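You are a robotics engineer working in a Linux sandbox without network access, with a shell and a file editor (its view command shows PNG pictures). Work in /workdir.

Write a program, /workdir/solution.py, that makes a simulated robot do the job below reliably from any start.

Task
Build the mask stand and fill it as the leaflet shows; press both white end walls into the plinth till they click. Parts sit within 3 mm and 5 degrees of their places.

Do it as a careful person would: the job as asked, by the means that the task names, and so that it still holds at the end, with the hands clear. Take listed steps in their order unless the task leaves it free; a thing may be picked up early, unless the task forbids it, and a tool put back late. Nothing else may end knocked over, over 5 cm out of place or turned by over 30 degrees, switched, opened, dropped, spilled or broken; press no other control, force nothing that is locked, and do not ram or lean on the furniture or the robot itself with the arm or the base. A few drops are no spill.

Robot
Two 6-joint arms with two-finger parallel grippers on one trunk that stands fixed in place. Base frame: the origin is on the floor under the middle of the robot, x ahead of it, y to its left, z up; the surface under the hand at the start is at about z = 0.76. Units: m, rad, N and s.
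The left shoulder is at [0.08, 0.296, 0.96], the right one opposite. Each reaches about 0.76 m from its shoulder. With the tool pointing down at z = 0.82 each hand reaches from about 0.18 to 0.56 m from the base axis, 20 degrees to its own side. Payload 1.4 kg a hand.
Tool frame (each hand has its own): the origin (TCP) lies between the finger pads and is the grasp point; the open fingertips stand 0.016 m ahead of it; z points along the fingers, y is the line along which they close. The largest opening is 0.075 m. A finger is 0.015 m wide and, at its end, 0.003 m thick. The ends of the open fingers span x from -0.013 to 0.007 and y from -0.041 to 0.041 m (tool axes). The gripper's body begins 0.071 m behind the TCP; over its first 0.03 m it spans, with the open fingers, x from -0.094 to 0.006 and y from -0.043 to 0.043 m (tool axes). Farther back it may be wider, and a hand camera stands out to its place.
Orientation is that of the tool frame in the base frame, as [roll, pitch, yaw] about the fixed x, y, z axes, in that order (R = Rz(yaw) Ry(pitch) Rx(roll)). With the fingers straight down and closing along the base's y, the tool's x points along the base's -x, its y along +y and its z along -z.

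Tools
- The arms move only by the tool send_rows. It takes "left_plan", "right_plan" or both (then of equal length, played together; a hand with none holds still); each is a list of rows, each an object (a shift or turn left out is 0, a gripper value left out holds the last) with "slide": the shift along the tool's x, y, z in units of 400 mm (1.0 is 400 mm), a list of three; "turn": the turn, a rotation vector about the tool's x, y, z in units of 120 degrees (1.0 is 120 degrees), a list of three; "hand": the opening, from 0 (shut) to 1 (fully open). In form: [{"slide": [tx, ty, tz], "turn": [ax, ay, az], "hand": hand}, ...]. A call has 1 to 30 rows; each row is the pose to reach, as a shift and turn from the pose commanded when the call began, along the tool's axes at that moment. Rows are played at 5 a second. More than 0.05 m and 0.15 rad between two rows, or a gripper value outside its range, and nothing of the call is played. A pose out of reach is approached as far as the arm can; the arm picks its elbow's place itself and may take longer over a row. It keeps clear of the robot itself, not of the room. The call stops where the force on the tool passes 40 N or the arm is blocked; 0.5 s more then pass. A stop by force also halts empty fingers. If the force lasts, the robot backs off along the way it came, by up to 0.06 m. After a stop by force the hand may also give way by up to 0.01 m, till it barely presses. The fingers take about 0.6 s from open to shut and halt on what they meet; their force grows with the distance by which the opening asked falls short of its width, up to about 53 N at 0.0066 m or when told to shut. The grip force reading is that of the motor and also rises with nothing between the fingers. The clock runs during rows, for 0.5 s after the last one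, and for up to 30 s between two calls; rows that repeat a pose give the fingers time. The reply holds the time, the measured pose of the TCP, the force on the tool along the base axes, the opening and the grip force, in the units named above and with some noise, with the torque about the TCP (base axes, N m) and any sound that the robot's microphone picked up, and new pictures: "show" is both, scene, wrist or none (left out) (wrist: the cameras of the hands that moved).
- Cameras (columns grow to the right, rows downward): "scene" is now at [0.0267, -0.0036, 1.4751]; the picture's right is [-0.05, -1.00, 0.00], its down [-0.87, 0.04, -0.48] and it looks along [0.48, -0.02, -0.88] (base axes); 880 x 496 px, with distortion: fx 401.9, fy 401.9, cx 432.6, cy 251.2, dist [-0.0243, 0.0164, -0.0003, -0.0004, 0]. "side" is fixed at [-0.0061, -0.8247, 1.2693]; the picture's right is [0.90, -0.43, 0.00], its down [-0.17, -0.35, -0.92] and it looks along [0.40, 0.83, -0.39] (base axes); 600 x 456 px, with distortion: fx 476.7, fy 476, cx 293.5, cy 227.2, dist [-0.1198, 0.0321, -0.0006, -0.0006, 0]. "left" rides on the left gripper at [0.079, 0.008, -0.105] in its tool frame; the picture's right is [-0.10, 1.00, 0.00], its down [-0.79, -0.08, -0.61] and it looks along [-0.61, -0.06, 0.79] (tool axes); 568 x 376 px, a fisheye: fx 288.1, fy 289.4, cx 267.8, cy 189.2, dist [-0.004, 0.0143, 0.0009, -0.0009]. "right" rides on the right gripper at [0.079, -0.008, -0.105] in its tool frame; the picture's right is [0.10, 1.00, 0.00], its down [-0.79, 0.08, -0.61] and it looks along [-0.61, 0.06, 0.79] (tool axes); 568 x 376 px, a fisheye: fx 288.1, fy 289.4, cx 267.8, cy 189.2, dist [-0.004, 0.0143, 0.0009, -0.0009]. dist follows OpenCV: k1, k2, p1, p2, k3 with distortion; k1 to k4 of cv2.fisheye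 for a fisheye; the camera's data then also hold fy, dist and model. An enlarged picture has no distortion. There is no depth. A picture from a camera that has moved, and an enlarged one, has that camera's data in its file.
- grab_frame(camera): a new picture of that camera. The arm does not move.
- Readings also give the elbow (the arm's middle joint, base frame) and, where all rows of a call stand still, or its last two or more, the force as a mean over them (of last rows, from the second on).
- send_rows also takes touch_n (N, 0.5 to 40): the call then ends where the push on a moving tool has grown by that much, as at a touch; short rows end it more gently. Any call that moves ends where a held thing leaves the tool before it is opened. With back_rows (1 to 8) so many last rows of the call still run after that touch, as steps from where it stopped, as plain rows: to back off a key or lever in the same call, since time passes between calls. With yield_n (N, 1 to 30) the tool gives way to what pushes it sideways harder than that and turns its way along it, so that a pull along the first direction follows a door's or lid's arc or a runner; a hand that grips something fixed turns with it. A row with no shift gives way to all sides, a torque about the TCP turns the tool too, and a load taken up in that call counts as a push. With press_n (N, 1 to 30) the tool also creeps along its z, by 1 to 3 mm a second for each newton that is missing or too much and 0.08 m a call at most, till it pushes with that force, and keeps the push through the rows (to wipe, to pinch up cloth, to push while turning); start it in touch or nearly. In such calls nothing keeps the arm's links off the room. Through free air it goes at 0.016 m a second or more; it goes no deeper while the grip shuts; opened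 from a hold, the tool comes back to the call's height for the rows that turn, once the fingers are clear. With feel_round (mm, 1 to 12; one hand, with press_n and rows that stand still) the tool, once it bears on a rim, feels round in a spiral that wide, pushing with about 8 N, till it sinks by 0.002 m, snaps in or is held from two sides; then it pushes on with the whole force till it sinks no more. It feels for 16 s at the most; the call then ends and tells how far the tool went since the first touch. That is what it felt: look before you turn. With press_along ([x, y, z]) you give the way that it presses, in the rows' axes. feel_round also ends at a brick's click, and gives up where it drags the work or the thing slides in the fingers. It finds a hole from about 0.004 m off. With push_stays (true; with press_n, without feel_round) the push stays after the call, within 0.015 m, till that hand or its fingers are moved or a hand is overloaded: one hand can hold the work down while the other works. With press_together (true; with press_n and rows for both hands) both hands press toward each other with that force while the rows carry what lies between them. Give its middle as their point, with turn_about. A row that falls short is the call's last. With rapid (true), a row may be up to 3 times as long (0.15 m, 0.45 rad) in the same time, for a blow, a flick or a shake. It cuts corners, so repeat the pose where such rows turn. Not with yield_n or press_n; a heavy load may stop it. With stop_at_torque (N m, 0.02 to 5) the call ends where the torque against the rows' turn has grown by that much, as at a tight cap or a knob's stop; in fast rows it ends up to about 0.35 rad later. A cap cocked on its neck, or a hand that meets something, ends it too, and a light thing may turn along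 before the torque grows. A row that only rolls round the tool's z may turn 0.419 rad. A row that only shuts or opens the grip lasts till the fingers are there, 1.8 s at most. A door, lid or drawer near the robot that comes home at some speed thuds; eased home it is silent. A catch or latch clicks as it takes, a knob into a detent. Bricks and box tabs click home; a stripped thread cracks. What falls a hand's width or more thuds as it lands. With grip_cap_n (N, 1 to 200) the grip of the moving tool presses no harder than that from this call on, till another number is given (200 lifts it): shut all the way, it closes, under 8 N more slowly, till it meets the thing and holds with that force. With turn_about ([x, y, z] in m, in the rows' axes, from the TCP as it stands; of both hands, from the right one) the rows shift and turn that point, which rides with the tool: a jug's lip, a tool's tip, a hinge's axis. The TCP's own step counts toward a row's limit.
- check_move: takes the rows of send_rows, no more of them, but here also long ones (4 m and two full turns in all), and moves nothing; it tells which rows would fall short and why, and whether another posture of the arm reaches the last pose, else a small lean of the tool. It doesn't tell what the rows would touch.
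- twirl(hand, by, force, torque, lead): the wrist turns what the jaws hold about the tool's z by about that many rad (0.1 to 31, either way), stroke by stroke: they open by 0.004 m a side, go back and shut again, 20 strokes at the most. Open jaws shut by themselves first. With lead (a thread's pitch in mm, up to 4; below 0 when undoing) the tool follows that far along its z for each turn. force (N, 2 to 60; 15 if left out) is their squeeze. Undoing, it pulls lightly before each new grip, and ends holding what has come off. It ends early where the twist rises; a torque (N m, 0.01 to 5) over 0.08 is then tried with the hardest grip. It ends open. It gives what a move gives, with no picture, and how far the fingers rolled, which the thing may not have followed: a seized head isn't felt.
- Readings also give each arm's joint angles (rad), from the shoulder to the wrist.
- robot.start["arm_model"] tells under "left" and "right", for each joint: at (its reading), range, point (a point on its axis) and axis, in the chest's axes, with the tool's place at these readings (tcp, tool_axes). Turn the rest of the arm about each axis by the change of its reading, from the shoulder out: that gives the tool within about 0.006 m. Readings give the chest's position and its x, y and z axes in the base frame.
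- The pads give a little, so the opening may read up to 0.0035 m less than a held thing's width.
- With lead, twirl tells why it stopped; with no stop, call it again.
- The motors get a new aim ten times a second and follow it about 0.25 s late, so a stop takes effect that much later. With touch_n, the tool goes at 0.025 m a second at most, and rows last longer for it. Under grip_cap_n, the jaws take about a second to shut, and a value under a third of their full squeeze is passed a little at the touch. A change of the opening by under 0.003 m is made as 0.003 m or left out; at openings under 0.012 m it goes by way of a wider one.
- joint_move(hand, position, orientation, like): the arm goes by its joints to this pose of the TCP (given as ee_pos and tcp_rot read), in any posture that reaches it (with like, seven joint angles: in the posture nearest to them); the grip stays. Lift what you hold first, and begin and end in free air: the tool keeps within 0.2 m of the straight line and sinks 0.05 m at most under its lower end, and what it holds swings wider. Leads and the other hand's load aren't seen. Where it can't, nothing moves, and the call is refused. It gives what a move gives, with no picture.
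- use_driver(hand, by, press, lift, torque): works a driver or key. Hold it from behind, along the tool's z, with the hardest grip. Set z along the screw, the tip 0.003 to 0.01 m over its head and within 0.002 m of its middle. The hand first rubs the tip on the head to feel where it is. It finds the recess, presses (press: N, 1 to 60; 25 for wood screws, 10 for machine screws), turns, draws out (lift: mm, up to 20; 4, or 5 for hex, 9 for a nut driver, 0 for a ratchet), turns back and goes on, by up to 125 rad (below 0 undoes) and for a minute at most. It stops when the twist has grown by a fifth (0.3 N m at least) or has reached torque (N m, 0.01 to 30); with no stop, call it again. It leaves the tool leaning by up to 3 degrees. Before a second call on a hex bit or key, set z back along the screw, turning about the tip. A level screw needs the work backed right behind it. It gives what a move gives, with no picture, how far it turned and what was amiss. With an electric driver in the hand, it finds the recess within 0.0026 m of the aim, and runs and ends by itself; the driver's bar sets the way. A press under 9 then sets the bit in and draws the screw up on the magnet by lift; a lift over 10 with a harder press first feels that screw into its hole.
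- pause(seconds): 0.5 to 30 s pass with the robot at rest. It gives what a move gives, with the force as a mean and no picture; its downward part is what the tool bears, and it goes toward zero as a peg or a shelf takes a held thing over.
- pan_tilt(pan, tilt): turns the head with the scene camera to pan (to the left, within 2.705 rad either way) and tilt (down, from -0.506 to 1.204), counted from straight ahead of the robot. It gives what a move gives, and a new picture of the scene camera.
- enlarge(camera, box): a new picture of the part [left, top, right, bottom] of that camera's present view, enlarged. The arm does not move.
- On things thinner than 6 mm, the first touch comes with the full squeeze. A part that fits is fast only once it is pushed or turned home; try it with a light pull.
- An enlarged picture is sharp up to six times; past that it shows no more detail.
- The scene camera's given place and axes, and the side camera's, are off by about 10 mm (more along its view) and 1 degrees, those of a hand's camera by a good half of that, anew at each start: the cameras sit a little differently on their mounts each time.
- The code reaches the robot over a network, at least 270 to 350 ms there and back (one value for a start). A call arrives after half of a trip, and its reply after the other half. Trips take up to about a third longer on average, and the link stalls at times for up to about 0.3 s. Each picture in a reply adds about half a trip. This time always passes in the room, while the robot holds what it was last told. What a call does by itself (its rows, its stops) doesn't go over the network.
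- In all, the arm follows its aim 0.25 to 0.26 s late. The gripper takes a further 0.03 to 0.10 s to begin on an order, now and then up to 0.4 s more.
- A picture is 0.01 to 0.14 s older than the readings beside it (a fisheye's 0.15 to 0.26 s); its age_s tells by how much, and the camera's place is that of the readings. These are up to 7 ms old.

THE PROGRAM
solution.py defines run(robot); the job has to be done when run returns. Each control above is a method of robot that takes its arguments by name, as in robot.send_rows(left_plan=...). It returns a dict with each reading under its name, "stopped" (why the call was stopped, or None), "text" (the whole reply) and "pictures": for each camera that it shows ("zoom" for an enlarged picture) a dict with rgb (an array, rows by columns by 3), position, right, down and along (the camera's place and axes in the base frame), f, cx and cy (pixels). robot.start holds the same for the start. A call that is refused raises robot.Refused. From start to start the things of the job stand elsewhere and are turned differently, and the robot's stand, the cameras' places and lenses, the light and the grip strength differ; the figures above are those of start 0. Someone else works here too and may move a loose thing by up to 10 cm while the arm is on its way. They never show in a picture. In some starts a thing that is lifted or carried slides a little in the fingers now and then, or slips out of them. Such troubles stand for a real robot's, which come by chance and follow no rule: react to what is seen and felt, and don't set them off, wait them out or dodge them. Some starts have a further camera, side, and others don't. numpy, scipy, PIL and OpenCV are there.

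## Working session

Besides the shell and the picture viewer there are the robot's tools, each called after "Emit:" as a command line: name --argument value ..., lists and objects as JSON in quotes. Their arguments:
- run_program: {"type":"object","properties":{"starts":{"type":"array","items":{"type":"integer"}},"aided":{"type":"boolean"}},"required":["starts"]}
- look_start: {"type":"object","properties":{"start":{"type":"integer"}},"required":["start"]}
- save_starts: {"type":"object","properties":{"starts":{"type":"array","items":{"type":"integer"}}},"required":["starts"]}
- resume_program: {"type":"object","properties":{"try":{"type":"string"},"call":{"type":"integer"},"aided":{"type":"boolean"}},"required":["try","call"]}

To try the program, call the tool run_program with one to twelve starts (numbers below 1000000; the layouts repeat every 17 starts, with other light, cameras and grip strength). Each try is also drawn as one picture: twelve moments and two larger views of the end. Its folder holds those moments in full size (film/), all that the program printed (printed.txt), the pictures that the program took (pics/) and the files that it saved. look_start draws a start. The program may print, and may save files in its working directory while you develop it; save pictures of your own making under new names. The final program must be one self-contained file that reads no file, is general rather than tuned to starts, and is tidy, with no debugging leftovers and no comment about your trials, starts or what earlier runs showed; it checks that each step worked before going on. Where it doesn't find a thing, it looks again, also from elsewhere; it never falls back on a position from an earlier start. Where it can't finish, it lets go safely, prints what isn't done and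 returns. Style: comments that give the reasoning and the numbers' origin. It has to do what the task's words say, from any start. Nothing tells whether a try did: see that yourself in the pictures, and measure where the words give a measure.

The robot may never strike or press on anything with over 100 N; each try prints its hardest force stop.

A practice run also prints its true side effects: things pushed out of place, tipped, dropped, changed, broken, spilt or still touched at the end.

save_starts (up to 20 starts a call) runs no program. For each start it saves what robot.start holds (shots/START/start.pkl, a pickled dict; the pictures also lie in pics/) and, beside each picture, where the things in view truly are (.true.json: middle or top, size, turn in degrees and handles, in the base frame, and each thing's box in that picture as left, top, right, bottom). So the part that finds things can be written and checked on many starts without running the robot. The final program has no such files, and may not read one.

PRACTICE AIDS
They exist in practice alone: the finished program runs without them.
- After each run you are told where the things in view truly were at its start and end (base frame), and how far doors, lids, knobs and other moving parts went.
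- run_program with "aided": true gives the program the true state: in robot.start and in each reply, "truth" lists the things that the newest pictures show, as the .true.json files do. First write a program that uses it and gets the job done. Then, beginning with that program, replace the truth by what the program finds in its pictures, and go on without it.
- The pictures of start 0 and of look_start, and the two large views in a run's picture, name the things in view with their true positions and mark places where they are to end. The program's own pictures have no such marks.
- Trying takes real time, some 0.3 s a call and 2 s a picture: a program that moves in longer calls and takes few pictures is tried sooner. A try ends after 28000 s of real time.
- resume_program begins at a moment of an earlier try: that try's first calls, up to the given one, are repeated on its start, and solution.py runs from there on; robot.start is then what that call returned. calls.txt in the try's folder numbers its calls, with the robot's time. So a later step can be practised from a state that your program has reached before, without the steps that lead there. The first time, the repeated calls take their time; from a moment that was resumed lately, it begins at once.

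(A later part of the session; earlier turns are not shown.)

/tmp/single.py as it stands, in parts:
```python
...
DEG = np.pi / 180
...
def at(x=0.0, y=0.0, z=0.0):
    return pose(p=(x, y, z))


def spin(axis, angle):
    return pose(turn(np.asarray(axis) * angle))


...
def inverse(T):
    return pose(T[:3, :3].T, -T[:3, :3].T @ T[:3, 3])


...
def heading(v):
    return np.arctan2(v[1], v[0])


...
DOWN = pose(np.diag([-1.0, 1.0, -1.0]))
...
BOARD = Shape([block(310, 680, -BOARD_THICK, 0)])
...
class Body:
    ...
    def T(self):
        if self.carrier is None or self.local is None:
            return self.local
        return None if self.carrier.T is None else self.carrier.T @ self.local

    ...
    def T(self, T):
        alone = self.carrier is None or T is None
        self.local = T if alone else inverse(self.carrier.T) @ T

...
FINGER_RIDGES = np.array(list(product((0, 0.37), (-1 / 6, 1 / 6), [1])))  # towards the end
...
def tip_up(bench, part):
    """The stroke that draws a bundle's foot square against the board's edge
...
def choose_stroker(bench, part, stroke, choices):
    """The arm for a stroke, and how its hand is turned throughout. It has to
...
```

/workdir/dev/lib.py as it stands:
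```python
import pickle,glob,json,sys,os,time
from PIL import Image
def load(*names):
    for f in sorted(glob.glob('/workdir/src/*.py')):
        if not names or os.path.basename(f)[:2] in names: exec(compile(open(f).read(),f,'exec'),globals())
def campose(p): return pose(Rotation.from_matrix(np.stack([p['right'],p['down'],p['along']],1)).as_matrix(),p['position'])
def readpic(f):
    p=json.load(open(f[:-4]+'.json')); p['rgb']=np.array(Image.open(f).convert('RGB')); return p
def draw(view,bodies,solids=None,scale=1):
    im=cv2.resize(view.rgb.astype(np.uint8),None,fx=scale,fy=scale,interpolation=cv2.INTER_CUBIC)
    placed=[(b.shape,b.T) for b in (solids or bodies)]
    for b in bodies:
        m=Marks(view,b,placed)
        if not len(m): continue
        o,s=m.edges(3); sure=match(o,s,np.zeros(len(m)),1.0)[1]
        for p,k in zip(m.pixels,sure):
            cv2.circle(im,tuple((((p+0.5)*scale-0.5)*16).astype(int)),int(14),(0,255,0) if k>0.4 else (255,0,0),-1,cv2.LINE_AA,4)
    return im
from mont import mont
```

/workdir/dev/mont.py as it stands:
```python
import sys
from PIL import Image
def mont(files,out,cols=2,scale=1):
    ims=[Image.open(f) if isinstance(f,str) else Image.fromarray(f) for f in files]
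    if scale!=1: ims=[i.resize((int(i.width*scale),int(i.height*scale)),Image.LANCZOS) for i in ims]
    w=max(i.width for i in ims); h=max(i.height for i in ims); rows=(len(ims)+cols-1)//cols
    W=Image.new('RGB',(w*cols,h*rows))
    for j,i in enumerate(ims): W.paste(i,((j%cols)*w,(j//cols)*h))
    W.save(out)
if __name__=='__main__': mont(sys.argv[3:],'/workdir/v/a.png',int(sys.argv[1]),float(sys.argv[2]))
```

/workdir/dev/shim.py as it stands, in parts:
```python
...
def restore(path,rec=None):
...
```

```bash
cd /workdir; grep -nE "^(lying|stroker|start|startz|end|short|sized) " runs/071_start2052/log.txt | tail -n +120 | cut -c1-170; cat dev/shim.py | head -120
```

```text
859:startz [ 0.84 -1.08  2.  ] 0.7510851052468056
861:startz [ 1.93 -0.85 -1.31] 0.7623230432870444
863:end [-23.95   9.91 -38.04]
876:lying [-11.33 -39.8    0.97  -9.31 110.18  -0.72] [ 1.   -0.01 -0.01]
877:stroker left 1.1 [ 0.44 -0.23 -0.87] [ 0.25  0.96 -0.13] slope 0
881:lying [ -6.78 -38.49  -1.51  -4.45 111.48  -0.57] [ 1.   -0.02  0.  ]
882:stroker left 1.2 [ 0.47 -0.25 -0.85] [ 0.25  0.96 -0.14] slope 0
886:start [ 0.05  1.14 -0.7 ] [ 1.   -0.01  0.  ]
888:startz [ 2.14 -1.04  7.22] 1.4083722598414423
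890:startz [ 2.83 -1.3   3.41] 1.4097123436941852
892:startz [ 2.34 -1.47  0.01] 1.4117728558965512
894:end [ 0.97 -2.55  5.27]
907:lying [ 13.14 109.67 -10.4   14.64 -40.32 -11.  ] [ 1.    0.01 -0.01]
908:stroker left 8.3 [ 0.39 -0.59 -0.71] [ 0.31  0.81 -0.5 ] slope 0
912:lying [ 12.82 109.74 -10.23  14.26 -40.25 -11.21] [1.   0.01 0.01]
913:stroker left 7.6 [ 0.39 -0.59 -0.71] [ 0.31  0.81 -0.5 ] slope 0
917:start [ 4.63 -0.9  12.08] [1.   0.02 0.01]
918:stroker left 7.5 [ 0.39 -0.59 -0.71] [ 0.31  0.81 -0.5 ] slope 0
922:start [-1.83  1.02 -6.54] [1.   0.02 0.01]
923:stroker left 7.5 [ 0.39 -0.59 -0.71] [ 0.31  0.81 -0.5 ] slope 0
927:start [ -3.81   2.64 -11.51] [1.   0.02 0.01]
929:startz [ 3.21 -1.95  8.9 ] 0.5902679531659463
931:startz [ 1.57 -0.87 -3.58] 0.6247940470876461
933:end [-23.94  10.37 -36.89]
946:lying [ -7.35 103.99  -6.35  -5.77 -45.5    5.93] [ 1.    0.01 -0.05]
947:stroker left 4.8 [ 0.23 -0.74 -0.63] [ 0.32  0.67 -0.67] slope 0
951:lying [ -5.45 106.95 -11.36  -5.26 -43.04 -12.7 ] [1.   0.   0.01]
952:stroker left 5.0 [ 0.23 -0.74 -0.63] [ 0.32  0.67 -0.67] slope 0
957:lying [ -5.45 106.95 -11.36  -5.26 -43.04 -12.7 ] [1.   0.   0.01]
958:stroker left 4.9 [ 0.23 -0.74 -0.63] [ 0.32  0.67 -0.67] slope 0
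962:lying [ -1.53 -43.   -11.05  -1.2  107.   -10.12] [ 1.   -0.    0.01]
963:stroker left 5.0 [ 0.23 -0.74 -0.63] [ 0.32  0.67 -0.67] slope 0
967:start [2.76 1.41 6.15] [1.   0.01 0.01]
968:stroker left 5.8 [ 0.25 -0.75 -0.61] [ 0.34  0.66 -0.67] slope 0
972:start [ 1.84 -1.29  6.1 ] [1.   0.01 0.01]
973:stroker left 5.7 [ 0.25 -0.75 -0.61] [ 0.34  0.66 -0.67] slope 0
977:start [ 0.18  2.42 -1.18] [1.   0.01 0.01]
979:startz [2.09 0.9  3.01] 0.7044734362775087
981:startz [ 0.98  1.23 -0.69] 0.7155592486419871
983:end [ 5.52  1.28 -1.18]
984:sized 405 0.85
985:short 18.9 [  9.74 107.25  -3.5   10.99 -42.74  -4.76] [-3.47 20.28 88.18]
987:sized 370 0.94
988:short -0.8 [ 11.7  107.06  -0.04  12.31 -42.93  -0.89] [-3.02 20.39 89.5 ]
"""Development harness: recorder, checkpoints, overlays."""
import sys; sys.path.insert(0,'/workdir/dev')
import lib; lib.load()
from lib import *
import layouts
np.set_printoptions(precision=2,suppress=True,linewidth=200)
class Rec:
    def __init__(s,robot,n=0): s._r=robot; s.start=robot.start; s.Refused=robot.Refused; s.n=n; s.last=robot.start; s.truth=None
    def __getattr__(s,name):
        if name.startswith('_'): raise AttributeError(name)
        def f(**kw):
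            s.n+=1; r=getattr(s._r,name)(**kw); s.last=r if 'time' in r else s.last
            if r.get('truth'): s.truth=r['truth']
            for l in r['text'].split('\n'):
                if any(w in l.lower() for w in('sound','click','thud','stopped','slid','heard')): print(f'  [{s.n}] {l[:200]}')
            return r
        return f
class P(pickle.Pickler):
    def persistent_id(s,o): return 'robot' if isinstance(o,Rec) else None
def save(bench,name):
    with open(f'cp_{name}.pkl','wb') as f: P(f).dump((bench,bench.robot.controls.n))
    print('checkpoint',name,'call',bench.robot.controls.n)
def restore(path,rec=None):
    if rec is None:
        class R: start=pickle.load(open('/workdir/shots/0/start.pkl','rb')); Refused=Exception
        rec=Rec(R())
    class U(pickle.Unpickler):
        def persistent_load(s,i): return rec
    b,n=U(open(path,'rb')).load()
    rec.n=n
    if not hasattr(b.robot,'sounds'):
        h=b.robot.heard; b.robot.sounds=['pop']*(h['pop']>b.pops); b.robot.latched=h['snap']-h['pop']
        for w in b.walls: w.click_force=w.click_force or np.inf
    for t in [b.board,b.blocks,b.plinth,b.leaflet]+b.parts:
        w=t.name.split(); t.shape={'board':BOARD,'blocks':BLOCKS,'plinth':PLINTH,'leaflet':LEAFLET,'wall':WALL,'rail':RAIL,'panel':PANELS.get(w[0]),'bundle':BUNDLES.get(w[0])}[w[-1]]
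    for t in [b.board,b.blocks,b.plinth,b.leaflet]+b.parts: t.__dict__.setdefault('refuted',[])
    b.search_order=b.panels+b.walls+b.bundles+[b.rail]
    return b
def fmt(g): return '[%s | %s]'%(' '.join('%.1f'%x for x in g[:3]/MM),' '.join('%.1f'%x for x in g[3:]/DEG))
def overlay(fit,name):
    ims=[]
    for v in dict.fromkeys(m.view for m in fit.marks):
        im=np.ascontiguousarray(v.rgb.astype(np.uint8))
        for m,s in zip(fit.marks,fit.sure):
            if m.view is v:
                for p,k in zip(m.pixels,s): cv2.circle(im,tuple((p*16).astype(int)),13,(0,255,0) if k>.4 else (255,0,0),-1,cv2.LINE_AA,4)
        ims.append(im)
    if ims:
        h=max(i.shape[0] for i in ims); Image.fromarray(np.hstack([np.pad(i,((0,h-i.shape[0]),(0,0),(0,0))) for i in ims])).save(name+'.jpg',quality=88)
_look=Bench.look
def look(self,arm,*a,**k):
    before=arm.hand; g0=arm.grip; t=time.process_time(); fit=_look(self,arm,*a,**k); n=self.robot.controls.n
    overlay(fit,'o%03d'%n)
    with open('looks.txt','a') as lf: print(n,arm.side[0],'%d %.2f'%fit.support(),int(bool(arm.load)),*('%.5f'%x for x in np.r_[arm.q,(arm.camera.T@inverse(arm.mount))[:3].ravel()]),file=lf)
    sup=' '.join('%s:%d/%.2f'%(b.name.replace(' ','')[:7],*fit.support(b)) for b in fit.free if b.shape is not None)
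    extra=''
    if arm.load: extra=' grip'+fmt(gap(g0,arm.grip))
    sup+=' ends '+' '.join('%s:%d/%.2f'%(b.name.replace(' ','')[:7],*fit.support(b,ends=True)) for b in fit.free if b.shape is not None)
    sup+=' views '+' '.join('%d/%.2f'%fit.support(arm.load,v) for v in fit.views)
    print(f'  [{n}] look {arm.side[0]} d{fmt(gap(before,arm.hand))} all:%d/%.2f'%fit.support(),sup,extra,'%.1fs'%(time.process_time()-t))
    return fit
Bench.look=look
_shows=Fit.shows
def shows(fit,thing,*a):
    if sys._getframe(1).f_code.co_name=='size_up':
        rec=sys._getframe(1).f_locals['bench'].robot.controls; overlay(fit,'u%03d'%rec.n)
        for t in rec.truth or []:
            if t['name'].startswith(thing.name.split()[0]) and 'bundle' in t['name']: print('truth',t['tilt'],t['centre'],'mine %.1f'%np.degrees(np.arccos(thing.T[2,2])),apply(thing.T,thing.shape.middle)/MM)
    who=sys._getframe(1).f_code.co_name; who=sys._getframe(2).f_code.co_name if who=='pins' else who
    with open('shows.txt','a') as f: f.write(' '.join([who,thing.name.replace(' ','_'),'%d %.2f'%fit.support(thing),'%d %.2f'%fit.support(thing,ends=True)])+'\n')
    return _shows(fit,thing,*a)
Fit.shows=shows
def traced(name):
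    real=getattr(Arm,name)
    def f(self,q,*a,**k):
        q0=self.q.copy()
        try: return real(self,q,*a,**k)
        finally:
            e=gap(self.chain.forward(q[-1])[0],self.chain.forward(self.q)[0])
            with open('trace.txt','a') as t: print(self.robot.controls.n,self.side[0],name[0]+('' if k.get('free',True) else '!'),'q',self.q,'move',((q[-1]-q0)*1e3).round().astype(int),'err',((self.q-q[-1])*1e3).round().astype(int),'sag',(self.sag*1e3).round().astype(int),fmt(e),('foot '+fmt(np.r_[self.load.T[:3,3]*1,0,0,0])) if self.load else '',file=t)
    setattr(Arm,name,f)
traced('follow'); traced('creep')
def from_truth(b,start):
    L=layouts.layout(start%17)
    b.board.T=L['board']; b.blocks.local=np.eye(4); b.plinth.T=L['plinth']; b.walls[0].T=L['wall 1']; b.walls[1].T=L['wall 2']; b.rail.T=L['rail']
    for p in b.panels+b.bundles: p.T=L[p.name]
    b.leaflet.T=L['board']@at(*{0:(.255,-.06),5:(.245,-.02),12:(.245,-.04),13:(.25,.013),15:(.24,-.036),16:(.25,-.08)}.get(start%17,(.25,-.06)),-.0105)@spin(Y,LEAFLET_LEAN)
def start_no(): return int(os.getcwd().split('start')[-1].split('_')[0])
def boot(robot):
    robot=Rec(robot); b=Bench(robot); from_truth(b,start_no()); b.leaflet.T=None
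    for a in b.arms: b.park(a)
    v=b.head_view(apply(b.board.T,[[-.16,-.36,0],[-.16,.36,0],[.3,.4,.1],[.3,-.4,0]]))
    Fit([v],b.things,b.things,[b.head],[Prior(b.head,b.head.T,10,1)],200); f=Fit([v],b.things,b.things,[b.head],[Prior(b.head,b.head.T,2,.3)],50); overlay(f,'head')
    for a,y in ((b.left,.08),(b.right,-.1)):
        H=shifted(b.plinth.T@spin(Y,-25*DEG)@DOWN,[-.08,y,.19]); b.travel(a,H,.075)
        v=b.hand_view(a); m=a.mount; print('mount',b.calibrate_mount(a,v),fmt(gap(m,a.mount)))
        b.look(a,[b.plinth])
        if a is b.left: b.park(a)
    return b
def brief(n=3000):
    """keep the console short; everything goes to log.txt"""
    import builtins; f=open('log.txt','w'); real=builtins.print
    def p(*a,**k):
        real(*a,file=f,flush=True)
        if a and str(a[0]).startswith(('#','Not ')): real(*[str(x)[:90] for x in a])
    builtins.print=p
def begin(robot):
    """fresh boot, or the checkpoint named in dev/resume.txt when resumed"""
    brief()
    if robot.start['time']==0: return boot(robot)
    return restore('/workdir/runs/'+open('/workdir/dev/resume.txt').read().strip(),Rec(robot))
def full(robot):
    """the real run(), logged; a resumed try goes on from the checkpoint in dev/resume.txt"""
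    brief(); rec=Rec(robot); real=lib.survey; t0=time.time()
    def survey(b):
        save(b,'%03d'%rec.n); print('== t=%.0f'%rec.last['time'],[p.name for p in b.parts if not p.carrier][:1]); real(b)
    lib.survey=survey
    if robot.start['time']>0:
        b=restore('/workdir/runs/'+open('/workdir/dev/resume.txt').read().strip(),rec); b.panels[1].mouth=.106; lib.Bench.__init__=lambda s,r:s.__dict__.update(b.__dict__); lib.get_ready=lambda b:None
    try: lib.run(rec)
```

```bash
cd /workdir; cat src/35_parts.py; sed -n 1,140p src/30_shapes.py; grep -n "def awkwardness" -A32 src/*.py
```

```text
def bundle_shape(long, high):
    """A bundle has a 32 mm paper band round its middle, and white hems that
    take up 7.5 % of its faces along the top and the foot."""
    prints = []
    for side in (-1, 1):
        prints.append([(-13, 16 * side, high), (13, 16 * side, high), Z])
        for x in (-16, 16):
            prints.append([(x, 16 * side, 4), (x, 16 * side, high - 4), X * x / 16])
            prints += [[(x, 18 * side, z), (x, (long / 2 - 4) * side, z), X * x / 16]
                       for z in (0.075 * high, 0.925 * high)]
    return Shape([block(32, long, 0, high)], radius=2, prints=prints)


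# The parts, measured by fitting these models to close-ups. Each stands on its
# origin, with its thickness along x and its length along y.
SLOT_Y, SLOT_FLOOR, PLINTH_TOP = 98, 8, 22
GROOVE_X = 47
PLINTH = Shape([block(128, 232, 0, PLINTH_TOP)],
               [block(113, 15, SLOT_FLOOR, PLINTH_TOP, y=y)
                for y in (-SLOT_Y, SLOT_Y)])
WALL = Shape([block(14, 112, 0, 130)],
             [block(4, 5.2, 14, 130, x, y)
              for x in (-5, 5) for y in (-GROOVE_X, 0, GROOVE_X)]
             + [block(14, 13.2, 120, 130)])
RAIL = Shape([block(12, 236, 0, 44)],
             [block(12, 15.2, 0, 10, y=y) for y in (-SLOT_Y, SLOT_Y)])
PANELS = {colour: Shape([block(4, 189, 0, high)])
          for colour, high in (("blue", 70), ("orange", 58), ("green", 46))}
BUNDLES = {"blue": bundle_shape(175, 92), "yellow": bundle_shape(150, 85)}
# The parts board has its origin in the middle of its top. Its wooden blocks
# are the panels' rack and the holders for the walls and the rail.
BOARD_THICK = 10.5
BOARD = Shape([block(310, 680, -BOARD_THICK, 0)])
BLOCKS = Shape(
    [(x0, x1, y - 8, y + 8, 0, 16) for y in (175, 300)
     for x0, x1 in ((-134, -117.5), (-112.5, -62.5), (-57.5, -7.5), (-2.5, 14))]
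    + [(-75, -45, y0, y1, 0, 16) for y0, y1 in ((-182.5, -166.5), (-267.5, -197.5))]
    + [block(14, 16, 0, 16, x, y) for x in (88.5, 115.5) for y in (-160, -260)],
    radius=1)
TABLE_Z, TABLE_EDGE = 0.76, 0.15
BOARD_Z = TABLE_Z + BOARD_THICK * MM
# The outline of the fully open fingers, as the hand's own camera shows it.
FINGERS = Wire([[(x, side * (37.5 + y), z) for x, y, z in points]
                for side in (-1, 1) for points in (
                    ((7, 2.8, 15.2), (7, 7.5, -12), (6, 20.4, -42.4)),
                    ((6.1, 0.2, 16.2), (-4.1, 0, 15.8), (-13.5, 0.3, 6.6)))])
# The leaflet leans back on an easel; its origin is at its foot.
LEAFLET = Shape([(0, 3, -213, 213, 0, 304)])
LEAFLET_LEAN = 30 * DEG


# ----------------------------------------------------------------- shapes

def crossed_boxes(boxes, points, eye):
    """The slab test: at which share of the way from each point to the eye
    does the line last leave a box? 0 where it crosses none."""
    with np.errstate(divide="ignore", invalid="ignore"):
        t = (boxes[:, :, None] - points[:, None]) / (eye - points)[:, None]
    enter, leave = t.min(1).max(2), t.max(1).min(2)
    return np.where((enter < leave) & (enter < 1), leave, 0).max(0, initial=0)


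class Shape:
    """A solid made of boxes less box-shaped cuts, with points on its edges.

    Boxes are (x0, x1, y0, y1, z0, z1) in millimetres. Edges are rounded with
    the radius given, which moves their place in a picture a little. Prints
    are straight borders of colour: two ends and the normal of their face.
    """

    SPACING = 1.5 * MM

    def __init__(self, solids, cuts=(), radius=0.5, prints=()):
        self.radius = radius * MM
        every = np.array(list(solids) + list(cuts), float).reshape(-1, 3, 2)
        grid = [np.unique(every[:, a]) for a in range(3)]
        full = np.zeros([len(g) - 1 for g in grid], bool)
        for k, box in enumerate(every):
            cells = [slice(*np.searchsorted(g, b)) for g, b in zip(grid, box)]
            full[tuple(cells)] = k < len(solids)
        grid = [g * MM for g in grid]
        self.low = np.array([g[0] for g in grid])
        self.high = np.array([g[-1] for g in grid])
        self.size = self.high - self.low
        self.middle = (self.high + self.low) / 2
        self.bounds = np.array([self.low, self.high])
        self.boxes = self._merge(full, grid)
        self.hull = self.boxes if len(solids) > 1 else self.bounds  # cuts filled in
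        rows = self._sample_edges(full, grid)
        for first, last, normal in np.array(prints, float):
            count = int(np.linalg.norm(last - first) * MM / self.SPACING)
            rows += [np.r_[p * MM, unit(last - first), normal, normal, False]
                     for p in np.linspace(first, last, count)]
        self.points, self.along, self.face_a, self.face_b, convex = np.split(
            np.array(rows), [3, 6, 9, 12], 1)
        self.convex = convex[:, 0] > 0
        # An evenly spread number for each point, to thin the points out by.
        self.rank = (np.arange(len(rows)) * 0.618034) % 1

    @staticmethod
    def _merge(full, grid):
        """Cover the filled cells with few boxes, for ray tests."""
        boxes, todo = [], full.copy()
        while todo.any():
            low = np.argwhere(todo)[0]
            high = low + 1
            for a in np.argsort(full.shape):
                while high[a] < full.shape[a]:
                    more = high + np.eye(3, dtype=int)[a]
                    if not full[tuple(map(slice, low, more))].all():
                        break
                    high = more
            todo[tuple(map(slice, low, high))] = False
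            boxes.append([[g[i] for g, i in zip(grid, end)]
                          for end in (low, high)])
        return np.array(boxes)

    def _sample_edges(self, full, grid):
        """An edge runs where one or three of four cells round it are full."""
        rows = []
        for a in range(3):
            b, c = (a + 1) % 3, (a + 2) % 3
            cells = np.pad(full.transpose(a, b, c), 1).astype(int)
            for j, k in np.ndindex(len(grid[b]), len(grid[c])):
                round_it = cells[:, j:j + 2, k:k + 2].reshape(-1, 4)
                kind = round_it @ [1, 2, 4, 8]
                ends = np.flatnonzero(np.diff(kind))
                for i, stop in zip(ends, ends[1:]):
                    four = round_it[i + 1]
                    if four.sum() not in (1, 3):
                        continue
                    convex = four.sum() == 1
                    odd = np.argmax(four == convex)
                    sign = -1 if convex else 1
                    sides = (sign * (2 * (odd // 2) - 1) * np.eye(3)[b],
                             sign * (2 * (odd % 2) - 1) * np.eye(3)[c])
                    first = grid[a][i] + self.radius + 0.5 * MM
                    last = grid[a][stop] - self.radius - 0.5 * MM
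                    count = max(1, int((last - first) / self.SPACING))
                    for t in (np.arange(count) + 0.5) / count:
                        p = np.zeros(3)
                        p[[a, b, c]] = (first + t * (last - first),
                                        grid[b][j], grid[c][k])
                        rows.append(np.r_[p, np.eye(3)[a], *sides, convex])
        return rows

    def outline(self, eye):
        """Where the rounded edges appear from an eye in the shape's frame,
        which way is out at each point, and which points face the eye."""
        ray = unit(eye - self.points)
        a = np.sum(ray * self.face_a, 1)
        b = np.sum(ray * self.face_b, 1)
        out = unit(self.face_a + self.face_b)
        # A face seen almost edge-on is too thin to show both of its edges.
        rim = self.convex & (np.minimum(a, b) < 0.02)
        facing = np.where(self.convex, np.maximum(a, b) > 0.02,
                          np.minimum(a, b) > 0.1)
        if self.radius >= 2 * MM:  # so round an edge is sharp only in outline
            facing &= rim | ~self.convex
        across = unit(np.cross(ray, self.along))
        across *= np.sign(np.sum(across * out, 1))[:, None]
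        bulge = np.where(rim[:, None], across, out) - self.face_a - self.face_b
        points = self.points + self.radius * self.convex[:, None] * bulge
        return points, out, facing

    def hides(self, points, eye):
        """Whether the solid lies between an eye and each of the points."""
        return crossed_boxes(self.boxes, points[None], eye[None, None]) > 0


class Wire(Shape):
    """Lines (in millimetres) that show from wherever the camera is."""

    def __init__(self, lines):
        rows = [np.r_[p, unit(b - a)] for points in np.array(lines) * MM
                for a, b in zip(points, points[1:])
                for p in np.linspace(a, b, 12)[1:-1]]
        self.points, self.along = np.split(np.array(rows), 2, 1)
        self.rank = np.zeros(len(rows))

    def outline(self, eye):
        return self.points, 0 * self.points, np.ones(len(self.points), bool)


def block(thick, long, z0, z1, x=0.0, y=0.0):
    return (x - thick / 2, x + thick / 2, y - long / 2, y + long / 2, z0, z1)
src/80_grips.py:70:def awkwardness(arm, hands, opening, obstacles, least_gap=1.5 * MM, margin=REACH_MARGIN):
src/80_grips.py-71-    """A cost for each pose of the hand, which grows as it nears the arm's
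src/80_grips.py-72-    limits or an obstacle, and is infinite where it comes too near."""
src/80_grips.py-73-    spare = arm.spare(hands)
src/80_grips.py-74-    cost = np.full(len(hands), np.inf)
src/80_grips.py-75-    can = np.flatnonzero(spare > margin)
src/80_grips.py-76-    for some in np.array_split(can, len(can) // 200 + 1):
src/80_grips.py-77-        if len(some):
src/80_grips.py-78-            room = arm.boxes(hands[some], opening).clearance(obstacles, 0.02) / MM
src/80_grips.py-79-            tight = np.where(room > 1, 4 / np.maximum(room, 1), 5 - room)
src/80_grips.py-80-            cost[some] = np.where(room * MM > least_gap, 0.07 / spare[some] + tight, np.inf)
src/80_grips.py-81-    return cost
src/80_grips.py-82-
src/80_grips.py-83-
src/80_grips.py-84-def roomiest_opening(hand, width, obstacles, play=0.012):
src/80_grips.py-85-    """The opening at which the fingers keep farthest both from the part
src/80_grips.py-86-    between them and from all round it. (Under 12 mm they open wider first.)"""
src/80_grips.py-87-    plays = np.minimum(np.array([4, 6, 8, 10, 12]) * MM, play)
src/80_grips.py-88-    openings = np.clip(width + 2 * plays, 0.014, Arm.WIDEST)
src/80_grips.py-89-    rooms = [Boxes.riding(hand, finger_boxes(opening)).clearance(obstacles)[0]
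src/80_grips.py-90-             for opening in openings]
src/80_grips.py-91-    return openings[np.argmax(np.minimum(plays, rooms))]
src/80_grips.py-92-
src/80_grips.py-93-
src/80_grips.py-94-def way_out(arm, hand, opening, obstacles, far):
src/80_grips.py-95-    """A pose from which the fingers can come in straight, and to which they
src/80_grips.py-96-    can leave: back along the tool, straight up, or something in between. At
src/80_grips.py-97-    the end of the arm's reach, a shorter way has to do."""
src/80_grips.py-98-    for share in (1, 0.7, 0.45):
src/80_grips.py-99-        ends = [shifted(hand, share * far * unit(up * Z - (1 - up) * hand[:3, 2]))
src/80_grips.py-100-                for up in (0, 0.35, 0.7, 1)]
src/80_grips.py-101-        costs = [awkwardness(arm, np.array(line(hand, end, 0.01, 1)), opening,
src/80_grips.py-102-                             obstacles, -1, 0.04).sum() for end in ends]
```

```bash
cd /workdir; grep -n "REACH_MARGIN *=" src/*.py; grep -n "def spare" -A14 src/20_kinematics.py; grep -n "checkpoint" runs/071_start2052/log.txt | tr '\n' ' '; cat > dev/t_slope.py <<'E'
import sys; sys.path.insert(0,'/workdir/dev')
import shim; from shim import *
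import lib
b=restore('/workdir/runs/071_start2052/cp_%s.pkl'%sys.argv[1])
p=b.bundles[1]
print(p.name,p.T, b.board.T, b.leaflet.T)
E
python3 dev/t_slope.py 604
```

```text
src/80_grips.py:5:REACH_MARGIN = 0.09  # rad; the sag and the tremor need about half of it
80:    def spare(self, q):
81-        """The least distance (rad) to a joint's limit; below 0 out of reach.
82-        Once the elbow is straighter than 0.55 rad, the hand gets no farther out
83-        although the readings do; so that counts as a limit too."""
84-        slack = np.minimum(q - self.limits[:, 0], self.limits[:, 1] - q)
85-        return np.minimum(slack.min(1), q[:, 2] - 0.55)
48:checkpoint 017 call 17 77:checkpoint 037 call 37 124:checkpoint 063 call 63 131:checkpoint 067 call 67 180:checkpoint 118 call 118 247:checkpoint 188 call 188 296:checkpoint 245 call 245 349:checkpoint 303 call 303 427:checkpoint 387 call 387 435:checkpoint 397 call 397 498:checkpoint 469 call 469 522:checkpoint 485 call 485 560:checkpoint 512 call 512 593:checkpoint 533 call 533 628:checkpoint 556 call 556 668:checkpoint 580 call 580 700:checkpoint 598 call 598 711:checkpoint 604 call 604 756:checkpoint 626 call 626 810:checkpoint 654 call 654 866:checkpoint 685 call 685 897:checkpoint 702 call 702 936:checkpoint 725 call 725 954:checkpoint 736 call 736 991:checkpoint 763 call 763 1059:checkpoint 839 call 839 blue bundle [[-1.    0.01 -0.    0.42]
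 [-0.01 -1.   -0.01 -0.02]
 [-0.   -0.01  1.    0.79]
 [ 0.    0.    0.    1.  ]] [[ 1.   -0.01 -0.    0.43]
 [ 0.01  1.    0.   -0.01]
 [ 0.   -0.    1.    0.77]
 [ 0.    0.    0.    1.  ]] [[ 0.86  0.05  0.5   0.7 ]
 [-0.05  1.   -0.03  0.  ]
 [-0.5  -0.    0.87  0.76]
 [ 0.    0.    0.    1.  ]]
```

```bash
cd /workdir; cat > dev/t_slope.py <<'E'
import sys; sys.path.insert(0,'/workdir/dev')
import shim; from shim import *
import lib
b=restore('/workdir/runs/071_start2052/cp_%s.pkl'%sys.argv[1])
p=[x for x in b.bundles if 'yellow' in x.name][0]
edge=b.board.T@at(BOARD.high[0])
def flat(x,y): return edge@at(x,y,-0.0105+0.016)@spin(Y,90*DEG)
def turns_for(swings,tilts,yaws):
    return {arm: np.array([spin(Z, heading(p.T[:3, 3] - arm.chain.shoulder) + swing * DEG)@ spin(Y, -tilt * DEG) @ spin(Z, yaw * DEG) @ DOWN for swing, tilt, yaw in product(swings,tilts,yaws)]) for arm in b.arms}
def slope(T,turned):
    r=FINGER_RIDGES@(inverse(T)@turned)[:,:3,:3].transpose(0,2,1)
    return np.degrees(np.arctan2(r@Z,r@X).max(1))[0]
import builtins; real=builtins.print
for y in (0.038,-0.04,0.1,0.15):
  for name,sw in (('now',range(-45,46,15)),('wide',range(-75,76,5))):
    p.T=flat(0.0005,y)
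    st=tip_up(b,p)
    for arm in b.arms:
        t=time.time()
        try:
            ch=turns_for(sw,range(0,70,3) if name=='wide' else range(0,61,3),range(-90,91,15))
            a,turned=choose_stroker(b,p,st,{arm:ch[arm]})
            real(y,name,arm.side,'slope %.1f'%slope(p.T,turned),'%.1fs'%(time.time()-t))
        except Trouble as e: real(y,name,arm.side,'none')
E
python3 dev/t_slope.py 604
```

```text
stroker left 6.3 [ 0.37 -0.56 -0.74] [ 0.3   0.83 -0.47] slope 0
0.038 now left slope 37.3 0.6s
stroker right 12.5 [ 0.36  0.73 -0.59] [ 0.45 -0.69 -0.57] slope 0
0.038 now right slope 45.6 0.3s
stroker left 5.7 [ 0.32 -0.59 -0.74] [ 0.38  0.8  -0.47] slope 0
0.038 wide left slope 35.4 2.1s
stroker right 11.6 [ 0.29  0.75 -0.59] [ 0.51 -0.64 -0.57] slope 0
0.038 wide right slope 41.6 1.3s
stroker left inf [ 0.  0. -1.] [0.98 0.2  0.  ] slope 0
trouble no hand can get at the lying yellow bundle
-0.04 now left none
stroker right 4.6 [ 0.32  0.49 -0.81] [ 0.28 -0.86 -0.42] slope 0
-0.04 now right slope 32.8 0.7s
stroker left inf [ 0.  0. -1.] [ 0.95 -0.31  0.  ] slope 0
trouble no hand can get at the lying yellow bundle
-0.04 wide left none
stroker right 4.6 [ 0.32  0.49 -0.81] [ 0.28 -0.86 -0.42] slope 0
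-0.04 wide right slope 32.8 2.4s
stroker left 4.6 [ 0.25 -0.58 -0.78] [ 0.42  0.79 -0.44] slope 0
0.1 now left slope 32.5 0.7s
stroker right inf [ 0.  0. -1.] [0.12 0.99 0.  ] slope 0
trouble no hand can get at the lying yellow bundle
0.1 now right none
stroker left 4.4 [ 0.33 -0.49 -0.81] [ 0.27  0.87 -0.42] slope 0
0.1 wide left slope 32.8 2.7s
stroker right inf [ 0.  0. -1.] [0.6 0.8 0. ] slope 0
trouble no hand can get at the lying yellow bundle
0.1 wide right none
stroker left 4.0 [ 0.26 -0.48 -0.84] [ 0.33  0.86 -0.39] slope 0
0.15 now left slope 30.3 0.8s
stroker right inf [ 0.  0. -1.] [0.06 1.   0.  ] slope 0
trouble no hand can get at the lying yellow bundle
0.15 now right none
stroker left 3.8 [ 0.3  -0.45 -0.84] [ 0.26  0.89 -0.39] slope 0
0.15 wide left slope 30.9 3.3s
stroker right inf [ 0.  0. -1.] [0.55 0.83 0.  ] slope 0
trouble no hand can get at the lying yellow bundle
0.15 wide right none
```

```bash
cd /workdir; cat > dev/t_slips.py <<'E'
import re,glob,numpy as np
num=lambda s:[float(x) for x in re.findall(r'-?\d+\.?\d*(?:e-?\d+)?',s)]
rows=[]
for f in sorted(glob.glob('runs/0[5-7]*_start*/log.txt')):
    st=ly=sz=None
    for l in open(f):
        if l.startswith('lying'): ly=num(l)
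        elif l.startswith('stroker'): st=l
        elif l.startswith('startz'): sz=num(l)
        elif l.startswith('end [') and st and ly:
            e=np.array(num(l)); v=num(st)
            if len(v)<7: continue
            z,x=np.array(v[1:4]),np.array(v[4:7]); y=np.cross(z,x)
            R=[z+a*x+b*y for a in(0,.37) for b in(-1/6,1/6)]
            sl=max(np.degrees(np.arctan2(r[0],-r[2])) for r in R)-np.degrees(np.arcsin(np.clip(ly[-1],-1,1)))
            shove=ly[0]<0 and ly[2]>-5.25 or abs(ly[1]-ly[4])>1 and abs((ly[0]-ly[3])/(ly[1]-ly[4]))>.287
            if not shove: rows.append((sl,f.split('/')[1],int(f.split('start')[1].split('/')[0].split('_')[0])%17,st.split()[1],v[0],'SLIP' if np.linalg.norm(e)>18 else 'ok',sz[2] if sz else 0,ly[-1],(ly[1]+ly[4])/2))
for r in sorted(rows): print('%.1f %s L%d %s %.1f %s z%.1f rise%.2f y%.0f'%r)
E
python3 dev/t_slips.py
```

```text
3.4 053_start149 L13 left 1.4 ok z0.0 rise0.36 y243
10.4 055_start183 L13 left 1.0 ok z0.0 rise0.37 y242
10.5 068_start234 L13 left 1.0 ok z0.0 rise0.37 y242
11.5 071_start2053 L13 left 1.0 ok z0.6 rise0.36 y242
20.7 055_start170 L0 left 1.9 ok z0.0 rise0.01 y209
20.8 068_start221 L0 left 1.9 ok z0.0 rise0.02 y203
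21.9 055_start182 L12 left 1.8 ok z0.0 rise0.21 y42
22.5 055_start186 L16 left 1.9 ok z0.0 rise0.01 y317
22.5 055_start170 L0 left 1.8 ok z0.0 rise0.01 y202
22.5 071_start2040 L0 left 2.0 ok z-1.9 rise0.01 y203
22.5 057_start1712 L12 left 2.0 ok z0.0 rise0.21 y42
23.4 054_start169 L16 left 2.2 ok z0.0 rise0.01 y311
23.6 060_start204 L0 left 2.0 ok z0.0 rise0.01 y203
24.1 060_start216 L12 left 2.2 SLIP z0.0 rise0.21 y42
24.2 059_start1746 L12 left 2.2 ok z0.0 rise0.21 y42
24.3 057_start1729 L12 left 2.1 ok z0.0 rise0.21 y42
24.7 059_start1712 L12 left 2.2 ok z0.0 rise0.22 y42
24.8 068_start233 L12 left 2.2 ok z0.0 rise0.21 y42
24.8 071_start2069 L12 left 2.3 ok z-2.8 rise0.21 y42
25.3 055_start182 L12 left 2.2 SLIP z0.0 rise0.16 y44
25.5 057_start1729 L12 left 2.6 ok z0.0 rise0.15 y44
25.9 071_start2052 L12 left 2.4 SLIP z3.2 rise0.21 y42
29.1 055_start202 L15 left 3.4 SLIP z0.0 rise0.39 y51
29.8 053_start148 L12 left 4.3 SLIP z0.0 rise0.21 y42
29.8 071_start2056 L16 left 2.5 ok z-5.4 rise0.02 y298
30.0 055_start186 L16 left 2.4 ok z0.0 rise0.01 y296
30.1 071_start2045 L5 left 3.6 ok z-5.7 rise0.01 y266
30.3 055_start182 L12 left 3.9 ok z0.0 rise0.01 y50
30.7 053_start141 L5 left 4.4 ok z0.0 rise0.01 y267
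31.1 068_start233 L12 left 3.8 SLIP z0.0 rise0.10 y43
31.1 054_start169 L16 left 2.8 ok z0.0 rise0.01 y297
32.1 055_start182 L12 left 4.4 ok z0.0 rise0.01 y42
32.1 055_start182 L12 left 4.4 ok z0.0 rise0.01 y43
32.1 055_start182 L12 left 4.5 ok z0.0 rise0.01 y42
32.1 059_start1851 L15 left 4.1 ok z0.0 rise0.38 y50
32.1 060_start219 L15 left 4.2 ok z0.0 rise0.38 y50
32.2 055_start182 L12 left 4.3 SLIP z0.0 rise0.01 y37
32.2 055_start182 L12 left 4.3 ok z0.0 rise0.01 y36
32.2 059_start1732 L15 left 4.1 ok z0.0 rise0.38 y50
32.4 056_start202 L15 left 3.9 ok z0.0 rise0.38 y51
32.4 059_start1834 L15 left 4.2 ok z0.0 rise0.38 y50
32.6 068_start236 L15 left 4.1 ok z0.0 rise0.38 y50
32.6 071_start2072 L15 left 4.1 ok z0.2 rise0.38 y50
32.7 055_start182 L12 left 4.4 ok z0.0 rise0.01 y50
32.7 068_start220 L16 left 2.9 ok z0.0 rise0.02 y295
32.8 059_start1715 L15 left 4.1 ok z0.0 rise0.37 y50
32.8 059_start1712 L12 left 4.2 ok z0.0 rise0.08 y45
32.8 059_start1766 L15 left 4.1 SLIP z0.0 rise0.37 y50
32.8 071_start2055 L15 left 4.1 ok z-1.6 rise0.37 y49
32.8 059_start1800 L15 left 4.2 ok z0.0 rise0.37 y50
32.9 059_start1868 L15 left 4.1 ok z0.0 rise0.37 y50
33.1 059_start1817 L15 left 4.1 ok z0.0 rise0.37 y49
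33.6 055_start182 L12 left 4.5 ok z0.0 rise0.01 y53
33.7 055_start182 L12 left 4.7 ok z0.0 rise0.01 y51
33.8 060_start203 L16 left 2.9 ok z0.0 rise0.02 y299
34.1 055_start182 L12 left 4.8 ok z0.0 rise0.01 y52
34.8 071_start2055 L15 left 5.1 ok z-6.3 rise0.35 y51
35.6 060_start216 L12 left 5.5 SLIP z0.0 rise0.01 y41
35.6 054_start158 L5 left 5.2 ok z0.0 rise0.01 y262
35.7 060_start216 L12 left 5.5 ok z0.0 rise0.01 y39
35.8 055_start175 L5 left 5.1 ok z0.0 rise0.01 y266
36.0 059_start1851 L15 left 5.5 ok z0.0 rise0.34 y51
36.0 055_start182 L12 left 5.6 ok z0.0 rise0.01 y51
36.0 071_start2052 L12 left 5.7 ok z-0.7 rise0.01 y32
36.3 060_start216 L12 left 5.5 SLIP z0.0 rise0.00 y40
36.3 055_start182 L12 left 6.5 ok z0.0 rise0.01 y46
36.3 053_start148 L12 left 5.7 ok z0.0 rise0.01 y41
36.8 071_start2052 L12 left 5.9 SLIP z-3.6 rise0.09 y40
36.8 071_start2052 L12 left 6.0 ok z-5.6 rise0.09 y40
36.9 071_start2052 L12 left 5.9 SLIP z-3.5 rise0.01 y37
36.9 071_start2052 L12 left 5.9 SLIP z-1.3 rise0.01 y36
36.9 068_start233 L12 left 5.7 SLIP z0.0 rise0.00 y42
36.9 068_start233 L12 left 5.7 SLIP z0.0 rise0.00 y43
36.9 068_start233 L12 left 5.7 ok z0.0 rise0.00 y42
37.4 071_start2052 L12 left 6.0 SLIP z-1.4 rise0.01 y39
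37.4 071_start2052 L12 left 7.0 SLIP z4.7 rise0.01 y40
37.5 071_start2052 L12 left 5.9 SLIP z-2.2 rise0.01 y39
38.4 068_start226 L5 left 6.3 ok z0.0 rise0.01 y268
38.8 053_start152 L16 left 6.6 ok z0.0 rise0.01 y283
38.8 055_start182 L12 left 9.1 ok z0.0 rise0.01 y44
39.0 055_start182 L12 left 8.0 ok z0.0 rise0.00 y43
39.0 053_start151 L15 left 11.3 SLIP z0.0 rise0.36 y50
39.2 071_start2045 L5 left 5.9 SLIP z-6.3 rise0.01 y267
39.9 071_start2052 L12 left 7.5 SLIP z-3.6 rise0.01 y35
39.9 071_start2052 L12 left 7.5 SLIP z3.6 rise0.01 y41
39.9 071_start2052 L12 left 7.9 SLIP z2.8 rise0.01 y37
40.7 055_start182 L12 right 9.3 SLIP z0.0 rise0.01 y45
40.9 053_start141 L5 left 6.4 SLIP z0.0 rise0.01 y271
40.9 059_start1766 L15 left 8.4 ok z0.0 rise0.24 y51
41.2 055_start182 L12 right 9.4 ok z0.0 rise0.00 y41
41.2 055_start182 L12 right 9.8 ok z0.0 rise0.00 y41
41.4 055_start182 L12 right 9.4 SLIP z0.0 rise0.01 y37
44.5 055_start182 L12 left 8.0 ok z0.0 rise0.01 y51
45.0 055_start182 L12 left 10.8 SLIP z0.0 rise0.01 y42
45.5 055_start182 L12 left 8.2 SLIP z0.0 rise0.01 y51
45.6 055_start182 L12 left 8.6 ok z0.0 rise0.01 y52
45.8 071_start2055 L15 left 13.8 ok z0.4 rise0.20 y53
46.7 055_start182 L12 left 8.7 SLIP z0.0 rise0.01 y39
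49.3 055_start202 L15 left 17.3 SLIP z0.0 rise0.14 y51
55.1 055_start202 L15 left 25.4 SLIP z0.0 rise0.01 y24
55.6 055_start202 L15 left 25.3 SLIP z0.0 rise0.01 y26
55.6 055_start202 L15 left 25.9 SLIP z0.0 rise0.01 y31
55.6 055_start202 L15 left 25.6 SLIP z0.0 rise0.01 y28
55.6 055_start202 L15 left 25.7 SLIP z0.0 rise0.01 y29
56.1 055_start202 L15 left 27.3 SLIP z0.0 rise0.02 y18
56.1 055_start202 L15 left 27.3 SLIP z0.0 rise0.02 y22
56.2 055_start202 L15 left 27.4 SLIP z0.0 rise0.02 y14
56.2 055_start202 L15 left 30.2 SLIP z0.0 rise0.02 y15
56.3 055_start202 L15 left 27.4 SLIP z0.0 rise0.02 y26
56.6 055_start202 L15 left 28.2 SLIP z0.0 rise0.01 y39
56.7 055_start202 L15 left 27.8 SLIP z0.0 rise0.01 y33
56.7 055_start202 L15 left 27.8 SLIP z0.0 rise0.01 y34
56.7 055_start202 L15 left 27.8 SLIP z0.0 rise0.01 y37
56.7 055_start202 L15 left 27.8 SLIP z0.0 rise0.01 y38
56.7 055_start202 L15 left 28.0 SLIP z0.0 rise0.01 y35
56.8 055_start202 L15 left 27.6 SLIP z0.0 rise0.01 y32
56.9 055_start202 L15 left 28.4 SLIP z0.0 rise0.01 y46
56.9 055_start202 L15 left 27.6 SLIP z0.0 rise0.01 y30
56.9 055_start202 L15 left 28.3 SLIP z0.0 rise0.01 y46
56.9 055_start202 L15 left 28.4 SLIP z0.0 rise0.01 y44
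56.9 055_start202 L15 left 29.1 SLIP z0.0 rise0.02 y21
57.0 055_start202 L15 left 28.1 SLIP z0.0 rise0.01 y40
57.0 055_start202 L15 left 28.2 SLIP z0.0 rise0.01 y42
57.0 055_start202 L15 left 28.9 SLIP z0.0 rise0.02 y19
58.3 055_start202 L15 left 31.1 SLIP z0.0 rise0.02 y10
58.3 055_start202 L15 left 31.1 SLIP z0.0 rise0.02 y12
58.3 055_start202 L15 left 31.1 SLIP z0.0 rise0.02 y13
58.8 055_start202 L15 left 31.2 SLIP z0.0 rise0.01 y17
58.8 055_start202 L15 left 32.2 SLIP z0.0 rise0.03 y49
58.8 055_start202 L15 left 32.3 SLIP z0.0 rise0.03 y50
58.8 055_start202 L15 left 32.3 SLIP z0.0 rise0.03 y51
59.0 053_start151 L15 left 24.1 SLIP z0.0 rise0.02 y50
59.4 055_start202 L15 left 32.6 SLIP z0.0 rise0.02 y51
59.7 057_start1766 L15 left 36.1 SLIP z0.0 rise0.08 y49
```

```bash
cd /workdir; ls shots | head -40 | tr '\n' ' '; ls shots/15 shots/15/pics; python3 dev/mont.py 2 0.9 shots/12/pics/000_scene.png shots/15/pics/000_scene.png; grep -n "checkpoint" runs/071_start2055/log.txt | tr '\n' ' '; grep -nE "^(lying|stroker|end) " runs/071_start2055/log.txt
```

```text
0 1 10 11 12 13 14 15 16 2 3 4 5 6 7 8 9 shots/15:
pics
start.pkl

shots/15/pics:
000_left.json
000_left.png
000_left.true.json
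000_right.json
000_right.png
000_right.true.json
000_scene.json
000_scene.png
000_scene.true.json
000_side.json
000_side.png
000_side.true.json
53:checkpoint 016 call 16 85:checkpoint 040 call 40 100:checkpoint 051 call 51 143:checkpoint 100 call 100 239:checkpoint 194 call 194 289:checkpoint 252 call 252 334:checkpoint 303 call 303 382:checkpoint 355 call 355 419:checkpoint 382 call 382 454:checkpoint 408 call 408 473:checkpoint 422 call 422 575:checkpoint 557 call 557 661:checkpoint 671 call 671 715:checkpoint 725 call 725 56:lying [  3.63 -25.46 -10.02   4.9  124.53 -11.22] [ 0.93 -0.01  0.37]
57:stroker left 4.5 [ 0.71 -0.03 -0.71] [-0.04 -1.   -0.  ] slope 0
61:lying [  4.06 -25.52 -10.93   4.24 124.48 -11.15] [ 0.93 -0.    0.37]
62:stroker left 4.2 [ 0.71 -0.03 -0.71] [-0.04 -1.   -0.  ] slope 0
67:stroker left 4.1 [ 0.71 -0.03 -0.71] [-0.04 -1.   -0.  ] slope 0
77:end [ 0.88  0.1  -3.48]
92:lying [  2.44 126.27  -9.3    4.46 -23.69 -11.87] [0.94 0.01 0.34]
93:stroker left 4.4 [ 0.6  -0.38 -0.71] [ 0.36  0.91 -0.18] slope 0
97:lying [  4.01 126.11 -10.81   4.07 -23.89 -11.25] [ 0.94 -0.    0.35]
98:stroker left 4.1 [ 0.6  -0.38 -0.71] [ 0.36  0.91 -0.18] slope 0
384:lying [  4.01 126.11 -10.82   4.07 -23.89 -11.25] [ 0.94 -0.    0.35]
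385:stroker left 3.9 [ 0.67 -0.03 -0.74] [-0.04 -1.   -0.  ] slope 0
389:lying [  3.9  -24.24 -11.5    4.15 125.76 -11.43] [ 0.94 -0.    0.35]
390:stroker left 4.5 [ 0.69 -0.03 -0.72] [-0.04 -1.    0.01] slope 0
395:stroker left 4.5 [ 0.69 -0.03 -0.72] [-0.04 -1.    0.01] slope 0
400:stroker left 5.1 [ 0.72 -0.04 -0.7 ] [-0.04 -1.    0.02] slope 0
408:end [ 1.02  0.74 -3.6 ]
425:lying [  3.85 127.76  -7.54   6.46 -22.18 -10.6 ] [0.98 0.01 0.19]
426:stroker left 14.8 [ 0.74 -0.03 -0.67] [-0.04 -1.   -0.  ] slope 0
430:lying [  4.47 127.51  -8.76   6.45 -22.47 -10.11] [0.98 0.01 0.2 ]
431:stroker left 13.8 [ 0.74 -0.03 -0.67] [-0.04 -1.   -0.  ] slope 0
443:end [ -3.49   3.05 -10.88]
```

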